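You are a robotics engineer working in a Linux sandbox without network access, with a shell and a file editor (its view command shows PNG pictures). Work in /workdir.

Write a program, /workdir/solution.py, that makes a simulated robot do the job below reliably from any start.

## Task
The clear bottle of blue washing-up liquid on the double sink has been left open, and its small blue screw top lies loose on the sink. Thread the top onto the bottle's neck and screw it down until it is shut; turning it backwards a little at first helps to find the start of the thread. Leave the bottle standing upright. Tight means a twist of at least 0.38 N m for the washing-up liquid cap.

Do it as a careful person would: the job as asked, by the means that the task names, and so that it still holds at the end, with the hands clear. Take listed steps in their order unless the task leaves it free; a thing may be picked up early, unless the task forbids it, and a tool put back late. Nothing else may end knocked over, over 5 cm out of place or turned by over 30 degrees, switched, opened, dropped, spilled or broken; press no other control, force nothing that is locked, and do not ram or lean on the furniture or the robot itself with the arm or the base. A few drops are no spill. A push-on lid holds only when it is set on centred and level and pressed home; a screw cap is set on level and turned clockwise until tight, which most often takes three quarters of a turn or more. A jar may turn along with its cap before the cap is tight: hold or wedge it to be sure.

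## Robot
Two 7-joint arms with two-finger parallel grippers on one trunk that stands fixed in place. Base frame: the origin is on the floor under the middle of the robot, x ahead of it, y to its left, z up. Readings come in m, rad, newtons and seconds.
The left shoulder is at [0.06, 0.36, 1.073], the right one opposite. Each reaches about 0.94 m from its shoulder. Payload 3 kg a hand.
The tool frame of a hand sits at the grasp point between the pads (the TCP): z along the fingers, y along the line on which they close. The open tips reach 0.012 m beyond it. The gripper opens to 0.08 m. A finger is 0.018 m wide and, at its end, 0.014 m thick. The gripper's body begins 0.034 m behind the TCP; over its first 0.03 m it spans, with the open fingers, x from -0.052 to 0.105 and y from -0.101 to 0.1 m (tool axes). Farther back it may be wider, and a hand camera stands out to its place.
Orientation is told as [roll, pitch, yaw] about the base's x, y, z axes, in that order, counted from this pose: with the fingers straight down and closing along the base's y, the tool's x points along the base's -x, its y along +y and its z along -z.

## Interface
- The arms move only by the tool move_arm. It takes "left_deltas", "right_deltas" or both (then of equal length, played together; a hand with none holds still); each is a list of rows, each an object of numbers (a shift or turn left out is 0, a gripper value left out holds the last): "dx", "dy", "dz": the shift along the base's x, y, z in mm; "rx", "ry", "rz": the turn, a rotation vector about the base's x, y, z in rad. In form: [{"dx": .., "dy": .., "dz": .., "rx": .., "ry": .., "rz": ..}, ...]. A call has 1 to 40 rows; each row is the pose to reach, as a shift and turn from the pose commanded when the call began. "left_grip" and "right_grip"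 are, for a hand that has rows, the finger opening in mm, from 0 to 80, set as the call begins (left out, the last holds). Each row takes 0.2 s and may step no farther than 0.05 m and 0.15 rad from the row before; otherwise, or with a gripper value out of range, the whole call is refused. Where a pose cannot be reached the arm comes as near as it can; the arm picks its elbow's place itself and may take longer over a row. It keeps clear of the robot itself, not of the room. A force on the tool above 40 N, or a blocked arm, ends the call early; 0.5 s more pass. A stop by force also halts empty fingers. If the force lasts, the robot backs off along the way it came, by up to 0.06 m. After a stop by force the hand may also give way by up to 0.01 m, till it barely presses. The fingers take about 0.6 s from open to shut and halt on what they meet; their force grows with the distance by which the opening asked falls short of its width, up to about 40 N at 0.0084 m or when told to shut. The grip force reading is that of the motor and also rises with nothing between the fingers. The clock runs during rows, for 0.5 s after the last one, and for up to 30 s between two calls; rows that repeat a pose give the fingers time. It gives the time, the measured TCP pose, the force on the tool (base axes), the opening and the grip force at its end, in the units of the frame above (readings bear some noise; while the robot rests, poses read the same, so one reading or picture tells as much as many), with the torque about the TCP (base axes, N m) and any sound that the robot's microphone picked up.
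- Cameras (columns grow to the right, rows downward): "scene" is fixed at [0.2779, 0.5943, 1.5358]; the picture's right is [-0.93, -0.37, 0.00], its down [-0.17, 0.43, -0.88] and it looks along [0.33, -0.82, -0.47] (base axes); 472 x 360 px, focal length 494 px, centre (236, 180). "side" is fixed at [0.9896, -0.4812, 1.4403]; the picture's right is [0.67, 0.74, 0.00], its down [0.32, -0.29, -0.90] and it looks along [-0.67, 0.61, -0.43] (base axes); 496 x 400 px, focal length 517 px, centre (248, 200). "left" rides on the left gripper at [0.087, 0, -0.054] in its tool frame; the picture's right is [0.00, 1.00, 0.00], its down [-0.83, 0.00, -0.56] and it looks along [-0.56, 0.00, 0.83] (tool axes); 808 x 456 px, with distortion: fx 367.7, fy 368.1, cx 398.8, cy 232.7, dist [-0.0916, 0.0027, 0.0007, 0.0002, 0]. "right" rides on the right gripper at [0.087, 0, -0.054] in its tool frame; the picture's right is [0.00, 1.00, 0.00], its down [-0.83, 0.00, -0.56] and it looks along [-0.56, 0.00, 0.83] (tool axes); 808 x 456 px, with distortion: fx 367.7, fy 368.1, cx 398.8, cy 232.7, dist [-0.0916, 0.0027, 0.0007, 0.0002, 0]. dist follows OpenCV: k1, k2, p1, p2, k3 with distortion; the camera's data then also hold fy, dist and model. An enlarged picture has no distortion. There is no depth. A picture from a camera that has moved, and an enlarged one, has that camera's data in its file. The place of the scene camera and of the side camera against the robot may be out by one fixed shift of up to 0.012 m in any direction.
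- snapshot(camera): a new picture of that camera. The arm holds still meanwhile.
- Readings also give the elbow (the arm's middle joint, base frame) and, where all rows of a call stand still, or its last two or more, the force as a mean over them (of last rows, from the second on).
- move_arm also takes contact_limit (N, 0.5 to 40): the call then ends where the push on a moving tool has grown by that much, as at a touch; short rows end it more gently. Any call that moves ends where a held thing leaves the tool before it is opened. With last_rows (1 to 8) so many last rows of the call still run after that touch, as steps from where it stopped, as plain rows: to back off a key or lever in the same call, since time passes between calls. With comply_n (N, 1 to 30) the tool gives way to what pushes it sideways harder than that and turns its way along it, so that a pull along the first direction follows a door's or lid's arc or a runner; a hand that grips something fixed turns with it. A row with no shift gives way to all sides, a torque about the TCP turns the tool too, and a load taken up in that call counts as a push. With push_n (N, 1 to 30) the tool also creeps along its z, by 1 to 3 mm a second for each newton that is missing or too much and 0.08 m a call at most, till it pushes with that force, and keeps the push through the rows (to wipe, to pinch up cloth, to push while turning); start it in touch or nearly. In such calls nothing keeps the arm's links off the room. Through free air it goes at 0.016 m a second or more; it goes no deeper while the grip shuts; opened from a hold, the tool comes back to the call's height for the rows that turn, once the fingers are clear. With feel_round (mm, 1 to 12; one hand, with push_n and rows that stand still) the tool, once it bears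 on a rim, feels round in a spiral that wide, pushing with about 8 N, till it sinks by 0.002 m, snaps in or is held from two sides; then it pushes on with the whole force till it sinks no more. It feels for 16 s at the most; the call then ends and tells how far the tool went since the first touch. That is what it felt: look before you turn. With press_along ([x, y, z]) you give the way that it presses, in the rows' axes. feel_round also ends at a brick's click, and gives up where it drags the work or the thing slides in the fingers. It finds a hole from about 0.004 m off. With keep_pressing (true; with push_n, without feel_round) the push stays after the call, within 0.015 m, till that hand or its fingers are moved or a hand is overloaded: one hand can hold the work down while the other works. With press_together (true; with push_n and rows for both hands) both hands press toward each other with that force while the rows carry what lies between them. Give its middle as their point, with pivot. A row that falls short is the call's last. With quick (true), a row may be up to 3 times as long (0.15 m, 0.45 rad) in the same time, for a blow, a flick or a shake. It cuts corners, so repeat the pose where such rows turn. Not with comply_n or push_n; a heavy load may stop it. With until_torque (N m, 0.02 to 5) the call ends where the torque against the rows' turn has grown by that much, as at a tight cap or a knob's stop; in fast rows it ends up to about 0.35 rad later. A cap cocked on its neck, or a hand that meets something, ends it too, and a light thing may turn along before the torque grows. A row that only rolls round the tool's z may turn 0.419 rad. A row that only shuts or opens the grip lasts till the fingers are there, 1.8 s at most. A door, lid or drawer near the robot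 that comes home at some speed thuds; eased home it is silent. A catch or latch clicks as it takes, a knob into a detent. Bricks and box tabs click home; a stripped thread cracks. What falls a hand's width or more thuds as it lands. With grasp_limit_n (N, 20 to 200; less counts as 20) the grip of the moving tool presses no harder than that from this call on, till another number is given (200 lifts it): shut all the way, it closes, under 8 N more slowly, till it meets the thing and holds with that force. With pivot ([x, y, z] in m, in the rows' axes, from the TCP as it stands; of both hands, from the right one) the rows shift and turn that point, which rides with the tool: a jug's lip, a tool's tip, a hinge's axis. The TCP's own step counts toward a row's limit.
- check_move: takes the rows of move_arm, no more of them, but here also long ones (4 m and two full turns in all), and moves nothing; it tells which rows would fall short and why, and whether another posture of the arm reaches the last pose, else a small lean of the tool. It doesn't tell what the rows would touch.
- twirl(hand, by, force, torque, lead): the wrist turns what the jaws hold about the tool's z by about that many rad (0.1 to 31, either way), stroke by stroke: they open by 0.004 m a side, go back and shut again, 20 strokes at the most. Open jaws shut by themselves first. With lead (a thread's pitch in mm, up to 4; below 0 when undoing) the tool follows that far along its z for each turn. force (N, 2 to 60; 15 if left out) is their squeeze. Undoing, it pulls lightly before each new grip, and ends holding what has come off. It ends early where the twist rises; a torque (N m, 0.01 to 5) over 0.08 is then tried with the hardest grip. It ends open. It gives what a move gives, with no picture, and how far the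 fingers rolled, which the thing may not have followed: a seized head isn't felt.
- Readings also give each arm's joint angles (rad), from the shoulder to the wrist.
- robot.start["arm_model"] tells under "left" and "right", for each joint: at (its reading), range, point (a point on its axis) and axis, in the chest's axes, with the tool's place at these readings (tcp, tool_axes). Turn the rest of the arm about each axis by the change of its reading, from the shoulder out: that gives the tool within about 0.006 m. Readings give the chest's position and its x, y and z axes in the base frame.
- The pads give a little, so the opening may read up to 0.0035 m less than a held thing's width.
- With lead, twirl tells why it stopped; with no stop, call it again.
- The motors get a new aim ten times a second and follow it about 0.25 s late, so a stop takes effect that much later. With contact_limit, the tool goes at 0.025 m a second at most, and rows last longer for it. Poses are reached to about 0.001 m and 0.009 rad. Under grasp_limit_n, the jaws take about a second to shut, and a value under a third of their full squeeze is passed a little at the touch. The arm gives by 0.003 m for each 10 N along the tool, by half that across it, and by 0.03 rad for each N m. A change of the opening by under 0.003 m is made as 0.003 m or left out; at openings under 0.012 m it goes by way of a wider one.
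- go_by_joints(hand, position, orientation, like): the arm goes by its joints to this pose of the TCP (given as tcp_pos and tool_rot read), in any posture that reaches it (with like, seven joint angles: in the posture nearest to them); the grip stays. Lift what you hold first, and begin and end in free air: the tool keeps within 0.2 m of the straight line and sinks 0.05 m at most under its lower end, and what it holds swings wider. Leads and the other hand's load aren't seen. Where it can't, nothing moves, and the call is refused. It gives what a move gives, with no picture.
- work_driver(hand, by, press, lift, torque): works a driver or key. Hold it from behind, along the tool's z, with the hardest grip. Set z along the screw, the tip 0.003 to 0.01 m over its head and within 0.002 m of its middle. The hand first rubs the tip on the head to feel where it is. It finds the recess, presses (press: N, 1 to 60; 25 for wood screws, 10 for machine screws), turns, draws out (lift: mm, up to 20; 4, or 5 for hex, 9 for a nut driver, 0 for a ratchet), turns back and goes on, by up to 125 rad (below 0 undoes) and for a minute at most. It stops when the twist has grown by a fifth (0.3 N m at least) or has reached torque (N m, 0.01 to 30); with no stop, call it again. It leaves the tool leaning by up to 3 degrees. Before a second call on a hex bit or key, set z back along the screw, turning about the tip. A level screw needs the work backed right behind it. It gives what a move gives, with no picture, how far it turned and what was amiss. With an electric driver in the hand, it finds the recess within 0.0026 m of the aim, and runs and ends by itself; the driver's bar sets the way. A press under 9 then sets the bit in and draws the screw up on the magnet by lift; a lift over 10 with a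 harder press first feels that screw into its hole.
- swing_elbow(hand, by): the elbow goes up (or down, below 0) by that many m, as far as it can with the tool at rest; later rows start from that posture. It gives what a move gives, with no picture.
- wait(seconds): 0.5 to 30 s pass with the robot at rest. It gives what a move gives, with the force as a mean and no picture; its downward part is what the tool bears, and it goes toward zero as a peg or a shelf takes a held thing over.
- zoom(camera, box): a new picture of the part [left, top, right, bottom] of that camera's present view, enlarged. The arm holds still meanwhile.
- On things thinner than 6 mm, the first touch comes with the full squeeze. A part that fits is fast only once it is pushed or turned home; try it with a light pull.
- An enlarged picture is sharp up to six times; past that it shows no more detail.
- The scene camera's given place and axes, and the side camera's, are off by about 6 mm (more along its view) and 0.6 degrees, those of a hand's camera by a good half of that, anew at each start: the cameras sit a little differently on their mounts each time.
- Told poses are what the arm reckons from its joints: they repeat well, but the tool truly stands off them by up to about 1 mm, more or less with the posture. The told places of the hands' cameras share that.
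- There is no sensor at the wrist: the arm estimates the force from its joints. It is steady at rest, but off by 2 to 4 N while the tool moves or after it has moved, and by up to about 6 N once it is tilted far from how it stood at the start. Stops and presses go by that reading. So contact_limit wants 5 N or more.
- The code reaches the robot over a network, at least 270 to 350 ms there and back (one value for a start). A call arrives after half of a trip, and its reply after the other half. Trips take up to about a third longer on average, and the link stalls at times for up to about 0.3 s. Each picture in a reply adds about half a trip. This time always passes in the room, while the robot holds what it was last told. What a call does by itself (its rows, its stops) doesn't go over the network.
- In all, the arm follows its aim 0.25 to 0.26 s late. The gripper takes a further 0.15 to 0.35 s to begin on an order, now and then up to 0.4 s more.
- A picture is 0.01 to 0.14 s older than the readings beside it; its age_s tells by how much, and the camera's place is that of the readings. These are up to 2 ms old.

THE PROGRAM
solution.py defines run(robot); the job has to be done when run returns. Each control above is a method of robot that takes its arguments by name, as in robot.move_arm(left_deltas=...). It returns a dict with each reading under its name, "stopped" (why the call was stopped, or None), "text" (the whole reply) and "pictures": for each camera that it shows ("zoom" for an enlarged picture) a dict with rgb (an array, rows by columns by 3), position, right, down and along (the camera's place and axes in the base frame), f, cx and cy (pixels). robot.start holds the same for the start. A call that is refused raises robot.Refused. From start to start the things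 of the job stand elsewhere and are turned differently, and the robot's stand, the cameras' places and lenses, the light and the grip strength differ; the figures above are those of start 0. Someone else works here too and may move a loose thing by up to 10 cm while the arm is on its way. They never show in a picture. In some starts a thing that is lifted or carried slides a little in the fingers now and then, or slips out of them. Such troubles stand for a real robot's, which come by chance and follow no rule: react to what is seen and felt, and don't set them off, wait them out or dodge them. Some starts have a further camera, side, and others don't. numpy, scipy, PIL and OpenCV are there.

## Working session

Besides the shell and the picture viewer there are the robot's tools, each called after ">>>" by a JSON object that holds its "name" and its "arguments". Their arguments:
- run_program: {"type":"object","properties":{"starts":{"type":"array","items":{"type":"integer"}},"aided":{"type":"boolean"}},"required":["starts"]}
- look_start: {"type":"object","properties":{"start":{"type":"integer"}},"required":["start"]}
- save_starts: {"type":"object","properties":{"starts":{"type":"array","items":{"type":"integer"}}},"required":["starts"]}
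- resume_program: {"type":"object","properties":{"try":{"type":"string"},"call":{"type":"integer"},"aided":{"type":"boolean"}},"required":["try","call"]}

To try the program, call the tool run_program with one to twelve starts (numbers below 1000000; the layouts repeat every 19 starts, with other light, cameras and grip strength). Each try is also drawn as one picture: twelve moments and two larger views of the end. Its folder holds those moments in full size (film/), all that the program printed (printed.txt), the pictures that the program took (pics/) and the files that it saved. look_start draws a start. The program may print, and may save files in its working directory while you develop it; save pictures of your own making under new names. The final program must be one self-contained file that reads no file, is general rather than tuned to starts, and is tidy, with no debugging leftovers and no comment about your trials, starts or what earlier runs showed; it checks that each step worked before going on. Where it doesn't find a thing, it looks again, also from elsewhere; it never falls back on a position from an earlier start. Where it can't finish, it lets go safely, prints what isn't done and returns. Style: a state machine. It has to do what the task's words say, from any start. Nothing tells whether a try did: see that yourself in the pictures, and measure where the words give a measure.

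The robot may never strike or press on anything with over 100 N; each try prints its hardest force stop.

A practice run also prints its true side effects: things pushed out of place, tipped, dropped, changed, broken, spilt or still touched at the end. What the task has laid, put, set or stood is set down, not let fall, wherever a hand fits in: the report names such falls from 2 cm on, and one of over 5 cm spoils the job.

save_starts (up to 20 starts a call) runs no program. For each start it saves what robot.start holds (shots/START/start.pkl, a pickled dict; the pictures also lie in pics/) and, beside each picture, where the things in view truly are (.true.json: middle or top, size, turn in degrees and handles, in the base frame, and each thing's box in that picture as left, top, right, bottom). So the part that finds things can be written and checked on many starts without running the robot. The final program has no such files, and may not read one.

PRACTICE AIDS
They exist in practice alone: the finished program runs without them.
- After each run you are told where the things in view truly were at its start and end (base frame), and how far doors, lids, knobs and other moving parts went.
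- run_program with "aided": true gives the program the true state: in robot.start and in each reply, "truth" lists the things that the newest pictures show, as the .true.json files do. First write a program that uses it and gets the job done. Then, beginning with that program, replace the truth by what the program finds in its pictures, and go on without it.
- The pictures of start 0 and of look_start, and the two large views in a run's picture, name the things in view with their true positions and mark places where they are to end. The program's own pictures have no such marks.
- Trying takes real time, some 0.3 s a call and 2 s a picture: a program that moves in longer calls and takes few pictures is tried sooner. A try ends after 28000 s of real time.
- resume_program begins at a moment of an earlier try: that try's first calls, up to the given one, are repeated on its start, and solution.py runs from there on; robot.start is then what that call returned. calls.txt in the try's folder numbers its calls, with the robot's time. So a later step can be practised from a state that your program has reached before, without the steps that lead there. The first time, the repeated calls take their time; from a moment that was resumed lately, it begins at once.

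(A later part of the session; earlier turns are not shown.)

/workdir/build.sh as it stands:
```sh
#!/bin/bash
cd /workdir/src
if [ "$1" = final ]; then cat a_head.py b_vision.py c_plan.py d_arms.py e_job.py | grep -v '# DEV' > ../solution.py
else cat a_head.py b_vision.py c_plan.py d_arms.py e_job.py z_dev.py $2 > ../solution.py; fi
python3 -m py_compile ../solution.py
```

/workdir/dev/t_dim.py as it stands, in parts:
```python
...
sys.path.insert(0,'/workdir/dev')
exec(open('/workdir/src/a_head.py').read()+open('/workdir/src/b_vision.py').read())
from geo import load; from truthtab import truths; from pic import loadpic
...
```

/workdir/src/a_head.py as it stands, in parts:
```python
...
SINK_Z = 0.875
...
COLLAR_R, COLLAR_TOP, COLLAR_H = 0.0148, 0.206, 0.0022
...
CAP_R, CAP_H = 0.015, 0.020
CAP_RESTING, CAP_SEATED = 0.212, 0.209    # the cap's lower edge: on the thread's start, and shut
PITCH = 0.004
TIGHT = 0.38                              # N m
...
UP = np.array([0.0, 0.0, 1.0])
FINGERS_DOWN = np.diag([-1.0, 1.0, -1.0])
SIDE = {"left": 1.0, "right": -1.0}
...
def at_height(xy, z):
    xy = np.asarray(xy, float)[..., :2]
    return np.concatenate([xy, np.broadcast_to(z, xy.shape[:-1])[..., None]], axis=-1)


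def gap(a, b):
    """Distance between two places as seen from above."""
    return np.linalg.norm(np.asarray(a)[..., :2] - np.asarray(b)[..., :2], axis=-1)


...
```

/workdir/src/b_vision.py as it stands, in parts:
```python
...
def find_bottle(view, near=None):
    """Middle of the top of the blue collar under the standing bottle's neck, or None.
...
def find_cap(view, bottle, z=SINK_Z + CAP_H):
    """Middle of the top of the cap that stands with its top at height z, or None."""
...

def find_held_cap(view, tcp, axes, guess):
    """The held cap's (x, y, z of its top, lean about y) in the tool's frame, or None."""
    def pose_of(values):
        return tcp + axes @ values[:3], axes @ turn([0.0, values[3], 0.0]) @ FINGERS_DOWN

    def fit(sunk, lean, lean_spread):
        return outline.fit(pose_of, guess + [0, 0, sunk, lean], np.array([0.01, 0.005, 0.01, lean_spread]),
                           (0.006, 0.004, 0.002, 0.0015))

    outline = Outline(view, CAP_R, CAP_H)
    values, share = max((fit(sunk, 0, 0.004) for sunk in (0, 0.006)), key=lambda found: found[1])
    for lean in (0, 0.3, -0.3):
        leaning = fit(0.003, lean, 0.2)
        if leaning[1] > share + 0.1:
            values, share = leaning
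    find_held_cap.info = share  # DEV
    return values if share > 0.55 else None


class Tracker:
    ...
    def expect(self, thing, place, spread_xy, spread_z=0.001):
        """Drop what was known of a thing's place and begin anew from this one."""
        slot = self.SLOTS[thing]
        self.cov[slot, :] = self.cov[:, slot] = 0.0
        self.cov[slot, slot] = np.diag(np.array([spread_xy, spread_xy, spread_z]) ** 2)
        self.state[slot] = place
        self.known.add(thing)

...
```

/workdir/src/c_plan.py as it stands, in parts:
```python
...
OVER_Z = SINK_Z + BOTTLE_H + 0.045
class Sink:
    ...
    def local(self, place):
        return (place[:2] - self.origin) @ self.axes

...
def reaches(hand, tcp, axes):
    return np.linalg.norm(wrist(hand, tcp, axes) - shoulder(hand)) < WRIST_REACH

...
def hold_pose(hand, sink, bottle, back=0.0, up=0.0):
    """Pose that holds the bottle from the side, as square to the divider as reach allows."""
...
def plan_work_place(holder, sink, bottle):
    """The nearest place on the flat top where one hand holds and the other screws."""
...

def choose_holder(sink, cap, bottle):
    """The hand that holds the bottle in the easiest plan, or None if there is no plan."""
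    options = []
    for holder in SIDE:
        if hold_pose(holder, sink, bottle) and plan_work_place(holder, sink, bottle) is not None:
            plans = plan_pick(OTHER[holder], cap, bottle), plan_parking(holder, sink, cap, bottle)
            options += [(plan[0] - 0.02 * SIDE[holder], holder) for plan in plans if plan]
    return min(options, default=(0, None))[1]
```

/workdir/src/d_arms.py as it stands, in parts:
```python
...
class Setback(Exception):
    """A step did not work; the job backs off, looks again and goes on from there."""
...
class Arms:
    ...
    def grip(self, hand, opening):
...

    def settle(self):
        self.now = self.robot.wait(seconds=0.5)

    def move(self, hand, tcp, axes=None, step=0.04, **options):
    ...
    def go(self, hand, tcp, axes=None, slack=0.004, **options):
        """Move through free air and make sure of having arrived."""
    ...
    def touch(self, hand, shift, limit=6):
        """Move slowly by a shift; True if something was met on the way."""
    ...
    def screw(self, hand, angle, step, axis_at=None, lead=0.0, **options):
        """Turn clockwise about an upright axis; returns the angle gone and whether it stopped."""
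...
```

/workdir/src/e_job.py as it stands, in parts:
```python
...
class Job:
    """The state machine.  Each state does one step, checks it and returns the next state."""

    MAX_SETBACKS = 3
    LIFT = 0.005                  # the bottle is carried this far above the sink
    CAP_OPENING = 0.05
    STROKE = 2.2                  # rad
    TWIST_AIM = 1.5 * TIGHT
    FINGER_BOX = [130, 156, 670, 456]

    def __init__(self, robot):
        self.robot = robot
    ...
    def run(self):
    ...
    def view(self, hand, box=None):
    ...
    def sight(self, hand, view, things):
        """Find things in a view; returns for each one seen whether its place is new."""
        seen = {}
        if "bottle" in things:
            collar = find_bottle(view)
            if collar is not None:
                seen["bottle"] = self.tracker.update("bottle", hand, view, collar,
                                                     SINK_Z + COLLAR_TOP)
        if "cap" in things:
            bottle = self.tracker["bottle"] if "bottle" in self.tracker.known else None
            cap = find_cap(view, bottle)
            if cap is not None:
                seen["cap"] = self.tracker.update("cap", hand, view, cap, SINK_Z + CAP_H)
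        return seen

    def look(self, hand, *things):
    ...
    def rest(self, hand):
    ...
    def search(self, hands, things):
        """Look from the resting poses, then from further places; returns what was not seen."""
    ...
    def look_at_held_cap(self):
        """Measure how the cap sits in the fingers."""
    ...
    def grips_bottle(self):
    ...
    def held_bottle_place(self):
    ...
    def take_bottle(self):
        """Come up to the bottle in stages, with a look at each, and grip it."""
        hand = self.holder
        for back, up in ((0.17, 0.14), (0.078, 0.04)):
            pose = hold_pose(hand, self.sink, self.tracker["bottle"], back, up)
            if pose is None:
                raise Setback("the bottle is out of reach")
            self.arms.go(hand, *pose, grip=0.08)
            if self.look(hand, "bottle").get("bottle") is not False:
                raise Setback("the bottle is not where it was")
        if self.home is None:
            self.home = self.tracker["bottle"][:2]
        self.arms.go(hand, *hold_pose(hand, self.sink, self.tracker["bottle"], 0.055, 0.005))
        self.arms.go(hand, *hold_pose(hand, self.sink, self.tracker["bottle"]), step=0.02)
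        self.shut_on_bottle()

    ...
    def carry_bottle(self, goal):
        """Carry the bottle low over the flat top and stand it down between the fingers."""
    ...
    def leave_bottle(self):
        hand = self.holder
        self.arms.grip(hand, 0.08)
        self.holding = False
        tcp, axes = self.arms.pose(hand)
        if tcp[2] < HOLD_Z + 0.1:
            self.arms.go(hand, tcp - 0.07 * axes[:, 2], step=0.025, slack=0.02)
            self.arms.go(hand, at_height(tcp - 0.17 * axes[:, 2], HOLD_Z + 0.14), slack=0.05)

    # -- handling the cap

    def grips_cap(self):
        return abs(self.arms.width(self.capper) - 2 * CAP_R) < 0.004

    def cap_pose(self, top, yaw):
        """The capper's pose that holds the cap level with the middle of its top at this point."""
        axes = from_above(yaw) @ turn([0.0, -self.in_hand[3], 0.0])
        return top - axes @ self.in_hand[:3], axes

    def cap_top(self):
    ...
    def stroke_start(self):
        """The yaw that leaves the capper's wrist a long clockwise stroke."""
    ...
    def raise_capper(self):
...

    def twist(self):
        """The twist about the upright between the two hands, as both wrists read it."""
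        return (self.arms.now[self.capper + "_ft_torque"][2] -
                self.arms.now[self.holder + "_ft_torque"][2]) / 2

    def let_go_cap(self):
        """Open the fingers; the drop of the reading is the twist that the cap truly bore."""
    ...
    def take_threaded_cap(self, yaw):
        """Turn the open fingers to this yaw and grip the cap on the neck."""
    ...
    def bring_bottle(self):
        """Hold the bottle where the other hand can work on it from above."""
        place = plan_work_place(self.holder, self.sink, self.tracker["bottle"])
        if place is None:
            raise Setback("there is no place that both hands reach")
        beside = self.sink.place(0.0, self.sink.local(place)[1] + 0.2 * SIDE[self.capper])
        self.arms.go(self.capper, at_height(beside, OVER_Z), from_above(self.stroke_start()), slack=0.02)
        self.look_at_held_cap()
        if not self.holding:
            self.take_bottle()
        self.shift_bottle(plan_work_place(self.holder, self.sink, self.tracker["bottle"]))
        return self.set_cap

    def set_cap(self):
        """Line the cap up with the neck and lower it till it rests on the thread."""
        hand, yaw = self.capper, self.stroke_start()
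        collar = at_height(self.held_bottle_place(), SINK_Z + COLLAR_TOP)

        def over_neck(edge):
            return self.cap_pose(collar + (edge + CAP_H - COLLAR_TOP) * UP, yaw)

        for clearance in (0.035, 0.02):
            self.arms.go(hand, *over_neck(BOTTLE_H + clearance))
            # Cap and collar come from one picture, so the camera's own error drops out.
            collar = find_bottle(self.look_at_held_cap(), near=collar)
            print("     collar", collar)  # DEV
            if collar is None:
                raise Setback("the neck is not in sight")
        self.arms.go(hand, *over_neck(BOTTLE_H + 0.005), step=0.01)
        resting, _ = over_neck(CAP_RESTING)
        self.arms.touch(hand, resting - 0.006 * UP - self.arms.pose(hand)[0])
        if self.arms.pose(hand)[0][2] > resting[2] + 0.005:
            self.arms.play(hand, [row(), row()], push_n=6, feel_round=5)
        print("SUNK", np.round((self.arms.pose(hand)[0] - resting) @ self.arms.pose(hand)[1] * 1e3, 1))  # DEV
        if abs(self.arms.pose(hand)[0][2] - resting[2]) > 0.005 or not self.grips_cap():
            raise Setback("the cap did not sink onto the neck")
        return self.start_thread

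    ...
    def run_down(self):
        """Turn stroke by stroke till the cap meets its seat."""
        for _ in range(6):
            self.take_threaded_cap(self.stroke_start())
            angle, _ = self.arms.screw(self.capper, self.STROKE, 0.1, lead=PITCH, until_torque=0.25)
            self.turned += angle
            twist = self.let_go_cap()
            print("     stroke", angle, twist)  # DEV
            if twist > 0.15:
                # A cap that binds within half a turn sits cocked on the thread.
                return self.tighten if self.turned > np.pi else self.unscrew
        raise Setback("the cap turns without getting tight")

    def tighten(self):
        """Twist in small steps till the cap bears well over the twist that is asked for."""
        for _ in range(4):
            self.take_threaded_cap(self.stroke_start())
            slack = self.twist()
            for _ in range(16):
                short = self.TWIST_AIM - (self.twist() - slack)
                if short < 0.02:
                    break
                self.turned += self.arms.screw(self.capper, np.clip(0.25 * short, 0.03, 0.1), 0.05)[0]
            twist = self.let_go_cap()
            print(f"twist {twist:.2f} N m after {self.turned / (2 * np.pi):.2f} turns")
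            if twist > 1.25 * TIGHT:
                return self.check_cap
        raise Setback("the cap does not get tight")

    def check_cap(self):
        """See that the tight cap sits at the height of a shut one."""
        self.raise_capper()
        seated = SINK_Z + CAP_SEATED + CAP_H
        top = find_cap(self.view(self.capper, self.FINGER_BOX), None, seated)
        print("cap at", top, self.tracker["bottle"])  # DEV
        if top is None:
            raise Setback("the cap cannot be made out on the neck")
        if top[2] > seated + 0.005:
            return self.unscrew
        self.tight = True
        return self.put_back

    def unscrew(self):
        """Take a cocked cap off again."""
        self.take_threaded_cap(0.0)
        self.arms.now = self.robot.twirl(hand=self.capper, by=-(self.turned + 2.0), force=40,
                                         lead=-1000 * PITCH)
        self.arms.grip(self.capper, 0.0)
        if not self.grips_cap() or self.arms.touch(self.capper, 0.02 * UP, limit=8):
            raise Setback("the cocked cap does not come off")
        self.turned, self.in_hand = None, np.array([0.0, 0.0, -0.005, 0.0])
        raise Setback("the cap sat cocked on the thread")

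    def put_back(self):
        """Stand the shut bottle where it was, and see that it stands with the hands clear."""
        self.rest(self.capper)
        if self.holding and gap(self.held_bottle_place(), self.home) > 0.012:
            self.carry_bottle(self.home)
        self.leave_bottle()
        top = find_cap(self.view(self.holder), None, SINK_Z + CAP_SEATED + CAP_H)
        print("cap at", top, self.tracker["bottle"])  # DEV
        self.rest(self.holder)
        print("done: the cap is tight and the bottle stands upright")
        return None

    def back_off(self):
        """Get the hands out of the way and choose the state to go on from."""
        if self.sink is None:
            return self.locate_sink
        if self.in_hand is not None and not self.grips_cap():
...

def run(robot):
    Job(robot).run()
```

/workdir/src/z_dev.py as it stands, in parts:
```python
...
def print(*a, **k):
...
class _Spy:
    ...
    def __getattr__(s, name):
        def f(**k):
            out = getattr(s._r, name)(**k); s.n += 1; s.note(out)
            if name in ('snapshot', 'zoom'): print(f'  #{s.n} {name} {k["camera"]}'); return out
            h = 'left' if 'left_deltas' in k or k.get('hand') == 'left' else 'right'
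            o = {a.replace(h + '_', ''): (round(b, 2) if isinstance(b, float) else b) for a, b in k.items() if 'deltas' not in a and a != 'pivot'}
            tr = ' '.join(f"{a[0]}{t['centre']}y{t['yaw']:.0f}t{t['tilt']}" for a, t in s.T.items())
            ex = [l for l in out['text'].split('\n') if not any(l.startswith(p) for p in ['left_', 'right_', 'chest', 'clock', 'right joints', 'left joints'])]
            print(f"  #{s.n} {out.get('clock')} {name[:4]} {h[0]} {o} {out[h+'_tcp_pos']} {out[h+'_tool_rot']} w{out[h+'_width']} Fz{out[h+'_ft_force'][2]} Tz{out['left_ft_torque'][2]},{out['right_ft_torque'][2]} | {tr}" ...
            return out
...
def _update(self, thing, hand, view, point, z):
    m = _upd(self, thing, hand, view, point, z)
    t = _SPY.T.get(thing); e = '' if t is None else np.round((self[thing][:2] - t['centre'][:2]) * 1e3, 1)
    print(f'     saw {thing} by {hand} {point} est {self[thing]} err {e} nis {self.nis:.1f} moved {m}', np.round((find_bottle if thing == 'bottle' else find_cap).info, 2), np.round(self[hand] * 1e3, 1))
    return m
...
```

```bash
cd /workdir; python3 - <<'E'
p='src/e_job.py'; s=open(p).read()
def rep(a,b):
    global s
    assert s.count(a)==1,(s.count(a),a)
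    s=s.replace(a,b)
rep('''            angle, _ = self.arms.screw(self.capper, self.STROKE, 0.1, lead=PITCH, until_torque=0.25)
            self.turned += angle
            twist = self.let_go_cap()
            print("     stroke", angle, twist)  # DEV
            if twist > 0.15:
                # A cap that binds within half a turn sits cocked on the thread.
                return self.tighten if self.turned > np.pi else self.unscrew
''','''            angle, stopped = self.arms.screw(self.capper, self.STROKE, 0.1, lead=PITCH,
                                             until_torque=0.25)
            self.turned += angle
            binds = abs(self.let_go_cap()) > 0.15
            if self.turned > np.pi and (stopped or binds):
                return self.tighten
            if stopped and binds:     # within half a turn: the cap sits cocked
                return self.unscrew
''')
rep('''        for _ in range(4):
            self.take_threaded_cap(self.stroke_start())
            slack''','''        for margin in (1.25, 1.25, 1.15, 1.05):
            self.take_threaded_cap(self.stroke_start())
            slack''')
rep("if twist > 1.25 * TIGHT:","if twist > margin * TIGHT:")
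rep('''        if "bottle" in things:
            collar = find_bottle(view)
''','''        if "bottle" in things:
            collar = find_bottle(view) if self.turned is None else find_capped_bottle(view)
''')
rep('''            if self.look(hand, "bottle").get("bottle") is not False:
                raise Setback("the bottle is not where it was")
''','''            moved = self.look(hand, "bottle").get("bottle")
            if moved or (moved is None and self.turned is None):
                raise Setback("the bottle is not where it was")
''')
rep('''        self.look_at_held_cap()
        if not self.holding:
''','''        self.look_at_held_cap()
        if self.in_hand[2] > 0.003 or abs(self.in_hand[3]) > 0.1:
            return self.regrip_cap
        if not self.holding:
''')
rep('''    def set_cap(self):''','''    def regrip_cap(self):
        """Lay down a cap that sits badly in the fingers, to pick it afresh."""
        self.lay_down_cap()
        return self.pick_cap

    def set_cap(self):''')
rep('''    def twist(self):''','''    def lay_down_cap(self):
        """Stand the held cap on a free part of the flat top and take the hand away."""
        hand, bottle = self.capper, self.tracker["bottle"]
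        place = plan_lay_down(hand, self.sink, bottle)
        if place is None:
            raise Setback("there is no free place for the cap")
        for height in (OVER_Z, SINK_Z + CAP_H + 0.015):
            self.arms.go(hand, *self.cap_pose(at_height(place, height), 0.0), slack=0.01)
        if not self.arms.touch(hand, -0.03 * UP):
            raise Setback("the cap found no footing")
        self.tracker.expect("cap", at_height(self.cap_top(), SINK_Z + CAP_H), 0.004)
        self.let_go_cap()
        self.raise_capper()

    def twist(self):''')
a=s.index("    def check_cap(self):"); b=s.index("def run(robot):")
s=s[:a]+'''    def check_cap(self):
        """See that the tight cap sits no higher than a shut one."""
        self.raise_capper()
        collar = find_capped_bottle(self.view(self.capper, self.FINGER_BOX))
        print("collar at", collar)  # DEV
        if collar is not None and collar[2] > SINK_Z + COLLAR_TOP + 0.006:
            return self.unscrew
        self.tight = True
        return self.put_back

    def unscrew(self):
        """Take a cocked cap off again, to set it on anew."""
        self.take_threaded_cap(0.0)
        self.arms.twirl(self.capper, -self.turned - 2.0, -PITCH)
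        self.arms.grip(self.capper, 0.0)
        if not self.grips_cap() or self.arms.touch(self.capper, 0.02 * UP, limit=8):
            raise Setback("the cocked cap does not come off")
        self.turned, self.in_hand = None, np.array([0.0, 0.0, -0.005, 0.0])
        raise Setback("the cap sat cocked on the thread")

    def put_back(self):
        """Stand the shut bottle where it was and take the hands away."""
        self.rest(self.capper)
        self.return_bottle()
        return self.check_bottle

    def check_bottle(self):
        """See that the bottle stands upright with its cap on."""
        seen = self.look(self.holder, "bottle") or not self.search(list(SIDE), ["bottle"])
        self.rest(self.holder)
        if seen:
            print("done: the cap is tight and the bottle stands upright")
        else:
            print("not done: the cap is tight, but the bottle is not seen standing upright")
        return None

    def back_off(self):
        """Get the hands out of the way and choose the state to go on from."""
        if self.sink is None:
            return self.locate_sink
        self.free_capper()
        self.holding = self.holding and self.grips_bottle()
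        if not self.holding or (self.in_hand is None and self.turned is None):
            self.leave_bottle()
            if self.in_hand is None and self.turned is None:
                return self.survey
            if self.search([self.holder], ["bottle"]):
                raise Setback("the bottle is not found")
        if self.tight:
            return self.put_back
        if self.turned is None and not can_hold(self.holder, self.sink, self.tracker["bottle"]):
            self.lay_down_cap()
            return self.survey
        return self.bring_bottle

    def give_up(self):
        """Set down whatever is held, clear the hands and say what is left undone."""
        steps = [self.free_capper, lambda: self.in_hand is None or self.lay_down_cap(),
                 lambda: self.rest(self.capper), lambda: not self.holding or self.return_bottle(),
                 self.leave_bottle, lambda: self.rest(self.holder)]
        for step in steps:
            try:
                step()
            except (Setback, self.robot.Refused) as trouble:
                print("setback:", trouble)
        if self.tight:
            print("not done: the cap is tight, but the bottle may not be back in its place")
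        elif self.turned is not None:
            print("not done: the cap is on the thread but not tight")
        else:
            print("not done: the cap is not on the bottle")
        return None


'''+s[b:]
rep('''    # -- handling the cap
''','''    def return_bottle(self):
        if not self.holding and gap(self.tracker["bottle"], self.home) > 0.03:
            self.take_bottle()
        if self.holding and gap(self.held_bottle_place(), self.home) > 0.012:
            self.carry_bottle(self.home)
        self.leave_bottle()

    # -- handling the cap
''')
rep('''    def lay_down_cap(self):''','''    def free_capper(self):
        """Lift the capper clear, with open fingers unless it carries the cap."""
        if self.in_hand is None or not self.grips_cap():
            self.let_go_cap()
        self.raise_capper()

    def lay_down_cap(self):''')
rep('''        self.look_at_held_cap()
        if self.in_hand[2] > 0.003 or abs(self.in_hand[3]) > 0.1:
            return self.regrip_cap
''','''        if self.turned is None:
            self.look_at_held_cap()
            if self.in_hand[2] > 0.003 or abs(self.in_hand[3]) > 0.1:
                return self.regrip_cap
''')
rep('''self.tracker["bottle"]))
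        return self.set_cap
''','''self.tracker["bottle"]))
        return self.set_cap if self.turned is None else self.run_down
''')
rep("MAX_SETBACKS = 3","MAX_SETBACKS = 6")
open(p,'w').write(s)

p='src/b_vision.py'; s=open(p).read()
rep('''def find_held_cap(''','''def find_capped_bottle(view):
    """The same point as find_bottle gives, for the bottle with its cap on, or None."""
    top = find_cap(view, None, SINK_Z + CAP_SEATED + CAP_H)
    return None if top is None else top - (CAP_SEATED + CAP_H - COLLAR_TOP) * UP


def find_held_cap(''')
open(p,'w').write(s)

p='src/c_plan.py'; s=open(p).read()
rep('''def choose_holder(''','''def plan_lay_down(hand, sink, bottle):
    """A place on the rim, well away from the bottle, where this hand can stand the cap."""
    options = [(gap(place, bottle), place) for place in sink.places
               if gap(place, bottle) > 0.18 and abs(sink.local(place)[0]) < 0.005 and
               SIDE[hand] * (sink.local(place) - sink.local(bottle))[1] > 0 and
               reaches(hand, at_height(place, OVER_Z), FINGERS_DOWN)]
    return min(options, key=lambda option: option[0], default=(0, None))[1]


def can_hold(holder, sink, bottle):
    return bool(hold_pose(holder, sink, bottle)) and plan_work_place(holder, sink, bottle) is not None


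def choose_holder(''')
rep("if hold_pose(holder, sink, bottle) and plan_work_place(holder, sink, bottle) is not None:","if can_hold(holder, sink, bottle):")
open(p,'w').write(s)

p='src/d_arms.py'; s=open(p).read()
rep('''    def settle(self):
        self.now = self.robot.wait(seconds=0.5)
''','''    def twirl(self, hand, angle, lead):
        self.now = self.robot.twirl(hand=hand, by=angle, force=40, lead=1000 * lead)
''')
open(p,'w').write(s)
p='src/z_dev.py'; s=open(p).read()
s=s.replace("w{out[h+'_width']} ","w{out[h+'_width']} g{out[h+'_gripper_force']} ")
s=s.replace("np.round((find_bottle if thing == 'bottle' else find_cap).info, 2)","np.round(getattr(find_bottle if thing == 'bottle' else find_cap, 'info', 0), 2)")
open(p,'w').write(s)
E
./build.sh
```

```text
(no output)
```

>>> {"name": "run_program", "arguments": {"starts": [100,101,102,103,104,105,106,107,108,109,110,111]}}

```text
start 100: the program ran to its end; ended at 140 s after 71 calls; force stops 0; side effects: none; picture: runs/013_start100/film.png
truly, at the start (base frame, m): washing-up liquid middle [0.746, -0.03, 0.987], turned 180.0 degrees
truly, at the end (base frame, m): washing-up liquid middle [0.747, -0.029, 0.987], turned 180.0 degrees
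truly, parts that move: near sink tap knob turns from 0 (shut) to 90 (open) degrees: 0 at the start, 0 to 0 on the way, 0 at the end; near sink tap spout turns from -70 (shut) to 70 (open) degrees: -48 at the start, -48 to -48 on the way, -48 at the end
SUNK [-0.7 -0.1  0.2]
twist 0.53 N m after 0.73 turns
collar at [ 0.6747 -0.032   1.0813]
done: the cap is tight and the bottle stands upright

start 101: the program ran to its end; ended at 170 s after 82 calls; force stops 0; side effects: none; picture: runs/013_start101/film.png
truly, at the start (base frame, m): washing-up liquid middle [0.801, -0.03, 0.987], turned 180.0 degrees; washing-up liquid cap middle [0.7, -0.03, 0.885], turned 180.0 degrees
truly, at the end (base frame, m): washing-up liquid middle [0.8, -0.03, 0.987], turned -180.0 degrees
truly, parts that move: near sink tap spout turns from -70 (shut) to 70 (open) degrees: -48 at the start, -48 to -48 on the way, -48 at the end; near sink tap knob turns from 0 (shut) to 90 (open) degrees: 0 at the start, 0 to 0 on the way, 0 at the end
SUNK [-1.7 -1.3 -0.2]
twist 0.44 N m after 0.73 turns
twist 0.72 N m after 0.75 turns
collar at [ 0.677  -0.0264  1.0801]
done: the cap is tight and the bottle stands upright

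start 102: the program ran to its end; ended at 141 s after 72 calls; force stops 0; side effects: none; picture: runs/013_start102/film.png
truly, at the start (base frame, m): washing-up liquid middle [0.755, 0.02, 0.987], turned 180.0 degrees
truly, at the end (base frame, m): washing-up liquid middle [0.758, 0.021, 0.987], turned -178.0 degrees
truly, parts that move: near sink tap knob turns from 0 (shut) to 90 (open) degrees: 0 at the start, 0 to 0 on the way, 0 at the end; near sink tap spout turns from -70 (shut) to 70 (open) degrees: -48 at the start, -48 to -48 on the way, -48 at the end
SUNK [-0.3  0.2 -0.1]
twist 0.53 N m after 0.73 turns
collar at [0.654  0.0157 1.0806]
done: the cap is tight and the bottle stands upright

start 103: the program ran to its end; ended at 165 s after 76 calls; force stops 0; side effects: none; picture: runs/013_start103/film.png
truly, at the start (base frame, m): washing-up liquid middle [0.804, 0.019, 0.987], turned 75.0 degrees; washing-up liquid cap middle [0.65, 0.02, 0.885], turned 180.0 degrees
truly, at the end (base frame, m): washing-up liquid middle [0.804, 0.017, 0.987], turned 75.0 degrees
truly, parts that move: near sink tap knob turns from 0 (shut) to 90 (open) degrees: 0 at the start, 0 to 0 on the way, 0 at the end; near sink tap spout turns from -70 (shut) to 70 (open) degrees: -48 at the start, -48 to -48 on the way, -48 at the end; far sink tap spout turns from -70 (shut) to 70 (open) degrees: 0 at the start, 0 to 0 on the way, 0 at the end
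SUNK [-1.2 -1.6 -0.2]
twist 0.56 N m after 0.73 turns
collar at [0.6545 0.0202 1.0795]
done: the cap is tight and the bottle stands upright

start 104: the program ran to its end; ended at 146 s after 73 calls; force stops 0; side effects: none; picture: runs/013_start104/film.png
truly, at the start (base frame, m): washing-up liquid middle [0.746, 0.07, 0.987], turned 180.0 degrees; far sink tap knob middle [1.004, -0.263, 1.204], turned to 0.0 degrees (shut 0.0, open 90.0); far sink tap spout middle [0.994, -0.263, 1.362], turned to 0.0 degrees (shut -70.0, open 70.0)
truly, at the end (base frame, m): washing-up liquid middle [0.747, 0.07, 0.987], turned 180.0 degrees; washing-up liquid cap middle [0.747, 0.07, 1.094], turned 12.0 degrees
truly, parts that move: far sink tap knob turns from 0 (shut) to 90 (open) degrees: 0 at the start, 0 to 0 on the way, 0 at the end; far sink tap spout turns from -70 (shut) to 70 (open) degrees: 0 at the start, 0 to 0 on the way, 0 at the end; near sink tap knob turns from 0 (shut) to 90 (open) degrees: 0 at the start, 0 to 0 on the way, 0 at the end
SUNK [-0.9 -0.6 -0. ]
twist 0.51 N m after 0.74 turns
collar at [0.6193 0.0688 1.0812]
done: the cap is tight and the bottle stands upright

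start 105: the program ran to its end; ended at 156 s after 78 calls; force stops 0; side effects: none; picture: runs/013_start105/film.png
truly, at the start (base frame, m): washing-up liquid middle [0.541, 0.117, 0.987], turned 79.0 degrees; washing-up liquid cap middle [0.65, 0.02, 0.885], turned 180.0 degrees
truly, at the end (base frame, m): washing-up liquid middle [0.539, 0.117, 0.987], turned 78.0 degrees; washing-up liquid cap middle [0.539, 0.117, 1.094], turned 18.0 degrees
SUNK [-0.1  0.1 -0.3]
twist 0.52 N m after 0.74 turns
collar at [0.5467 0.1568 1.0797]
done: the cap is tight and the bottle stands upright

start 106: the program ran to its end; ended at 143 s after 73 calls; force stops 0; side effects: none; picture: runs/013_start106/film.png
truly, at the start (base frame, m): washing-up liquid middle [0.791, 0.066, 0.987], turned -96.0 degrees; far sink tap knob middle [1.004, -0.263, 1.204], turned to 0.0 degrees (shut 0.0, open 90.0); far sink tap spout middle [0.994, -0.263, 1.362], turned to 0.0 degrees (shut -70.0, open 70.0)
truly, at the end (base frame, m): washing-up liquid middle [0.791, 0.068, 0.987], turned -103.0 degrees
truly, parts that move: far sink tap knob turns from 0 (shut) to 90 (open) degrees: 0 at the start, 0 to 0 on the way, 0 at the end; far sink tap spout turns from -70 (shut) to 70 (open) degrees: 0 at the start, 0 to 0 on the way, 0 at the end; near sink tap knob turns from 0 (shut) to 90 (open) degrees: 0 at the start, 0 to 0 on the way, 0 at the end; near sink tap spout turns from -70 (shut) to 70 (open) degrees: -48 at the start, -48 to -48 on the way, -48 at the end
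SUNK [-0.6 -0.6  0.4]
twist 0.61 N m after 0.74 turns
collar at [0.616  0.065  1.0808]
done: the cap is tight and the bottle stands upright

start 107: the program ran to its end; ended at 167 s after 79 calls; force stops 0; side effects: none; picture: runs/013_start107/film.png
truly, at the start (base frame, m): washing-up liquid middle [0.812, 0.017, 0.987], turned 87.0 degrees; washing-up liquid cap middle [0.65, 0.02, 0.885], turned 180.0 degrees; far sink tap spout middle [0.994, -0.313, 1.362], turned to 0.0 degrees (shut -70.0, open 70.0)
truly, at the end (base frame, m): washing-up liquid middle [0.807, 0.019, 0.987], turned 82.0 degrees
truly, parts that move: far sink tap spout turns from -70 (shut) to 70 (open) degrees: 0 at the start, 0 to 0 on the way, 0 at the end; near sink tap knob turns from 0 (shut) to 90 (open) degrees: 0 at the start, 0 to 0 on the way, 0 at the end; near sink tap spout turns from -70 (shut) to 70 (open) degrees: -48 at the start, -48 to -48 on the way, -48 at the end; far sink tap knob turns from 0 (shut) to 90 (open) degrees: 0 at the start, 0 to 0 on the way, 0 at the end
SUNK [-1.9 -3.3 -0.3]
twist 0.58 N m after 0.74 turns
collar at [0.6492 0.0189 1.081 ]
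done: the cap is tight and the bottle stands upright

start 108: the program ran to its end; ended at 158 s after 78 calls; force stops 0; side effects: none; picture: runs/013_start108/film.png
truly, at the start (base frame, m): washing-up liquid middle [0.544, 0.0, 0.987], turned -180.0 degrees; far sink tap spout middle [0.994, -0.313, 1.362], turned to 0.0 degrees (shut -70.0, open 70.0); far sink tap knob middle [1.004, -0.313, 1.204], turned to 0.0 degrees (shut 0.0, open 90.0)
truly, at the end (base frame, m): washing-up liquid middle [0.544, -0.01, 0.987], turned 171.0 degrees; washing-up liquid cap middle [0.544, -0.01, 1.094], turned 10.0 degrees
truly, parts that move: far sink tap spout turns from -70 (shut) to 70 (open) degrees: 0 at the start, 0 to 0 on the way, 0 at the end; far sink tap knob turns from 0 (shut) to 90 (open) degrees: 0 at the start, 0 to 0 on the way, 0 at the end; near sink tap knob turns from 0 (shut) to 90 (open) degrees: 0 at the start, 0 to 0 on the way, 0 at the end; near sink tap spout turns from -70 (shut) to 70 (open) degrees: -48 at the start, -48 to -48 on the way, -48 at the end
SUNK [-0.4  0.1  0.6]
twist 0.52 N m after 0.74 turns
collar at [0.5503 0.1352 1.0817]
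done: the cap is tight and the bottle stands upright

start 109: the program ran to its end; ended at 190 s after 97 calls; force stops 0; side effects: none; picture: runs/013_start109/film.png
truly, at the start (base frame, m): washing-up liquid middle [0.716, 0.014, 0.987], turned 178.0 degrees; near sink tap knob middle [1.004, 0.19, 1.13], turned to 0.0 degrees (shut 0.0, open 90.0); far sink tap spout middle [0.994, -0.313, 1.362], turned to 0.0 degrees (shut -70.0, open 70.0)
truly, at the end (base frame, m): washing-up liquid middle [0.716, 0.014, 0.987], turned 178.0 degrees
truly, parts that move: near sink tap knob turns from 0 (shut) to 90 (open) degrees: 0 at the start, 0 to 0 on the way, 0 at the end; far sink tap spout turns from -70 (shut) to 70 (open) degrees: 0 at the start, 0 to 0 on the way, 0 at the end
SUNK [-0.4 -0.3 -0.5]
twist 0.42 N m after 0.73 turns
twist 0.69 N m after 0.76 turns
collar at [0.6506 0.026  1.0815]
done: the cap is tight and the bottle stands upright

start 110: the program ran to its end; ended at 161 s after 75 calls; force stops 0; side effects: none; picture: runs/013_start110/film.png
truly, at the start (base frame, m): washing-up liquid middle [0.748, 0.02, 0.987], turned 180.0 degrees; near sink tap spout middle [1.014, 0.235, 1.288], turned to -48.0 degrees (shut -70.0, open 70.0); washing-up liquid cap middle [0.65, 0.02, 0.885], turned -180.0 degrees; near sink tap knob middle [1.004, 0.19, 1.13], turned to 0.0 degrees (shut 0.0, open 90.0)
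truly, at the end (base frame, m): washing-up liquid middle [0.748, 0.02, 0.987], turned -180.0 degrees
truly, parts that move: near sink tap spout turns from -70 (shut) to 70 (open) degrees: -48 at the start, -48 to -48 on the way, -48 at the end; near sink tap knob turns from 0 (shut) to 90 (open) degrees: 0 at the start, 0 to 0 on the way, 0 at the end
SUNK [ 2.4  0.3 -0.1]
twist 0.62 N m after 0.75 turns
collar at [0.6436 0.0129 1.0812]
done: the cap is tight and the bottle stands upright

start 111: the program ran to its end; ended at 153 s after 78 calls; force stops 0; side effects: none; picture: runs/013_start111/film.png
truly, at the start (base frame, m): washing-up liquid middle [0.75, 0.02, 0.987], turned 180.0 degrees; near sink tap spout middle [1.014, 0.235, 1.288], turned to -48.0 degrees (shut -70.0, open 70.0); near sink tap knob middle [1.004, 0.19, 1.13], turned to 0.0 degrees (shut 0.0, open 90.0); washing-up liquid cap middle [0.65, 0.02, 0.885], turned 180.0 degrees; far sink tap knob middle [1.004, -0.313, 1.204], turned to 0.0 degrees (shut 0.0, open 90.0)
truly, at the end (base frame, m): washing-up liquid middle [0.751, 0.02, 0.987], turned 179.0 degrees
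truly, parts that move: near sink tap spout turns from -70 (shut) to 70 (open) degrees: -48 at the start, -48 to -48 on the way, -48 at the end; near sink tap knob turns from 0 (shut) to 90 (open) degrees: 0 at the start, 0 to 0 on the way, 0 at the end; far sink tap knob turns from 0 (shut) to 90 (open) degrees: 0 at the start, 0 to 0 on the way, 0 at the end
SUNK [-0.4 -0.1  0. ]
twist 0.51 N m after 0.73 turns
collar at [0.6459 0.0181 1.0801]
done: the cap is tight and the bottle stands upright
```

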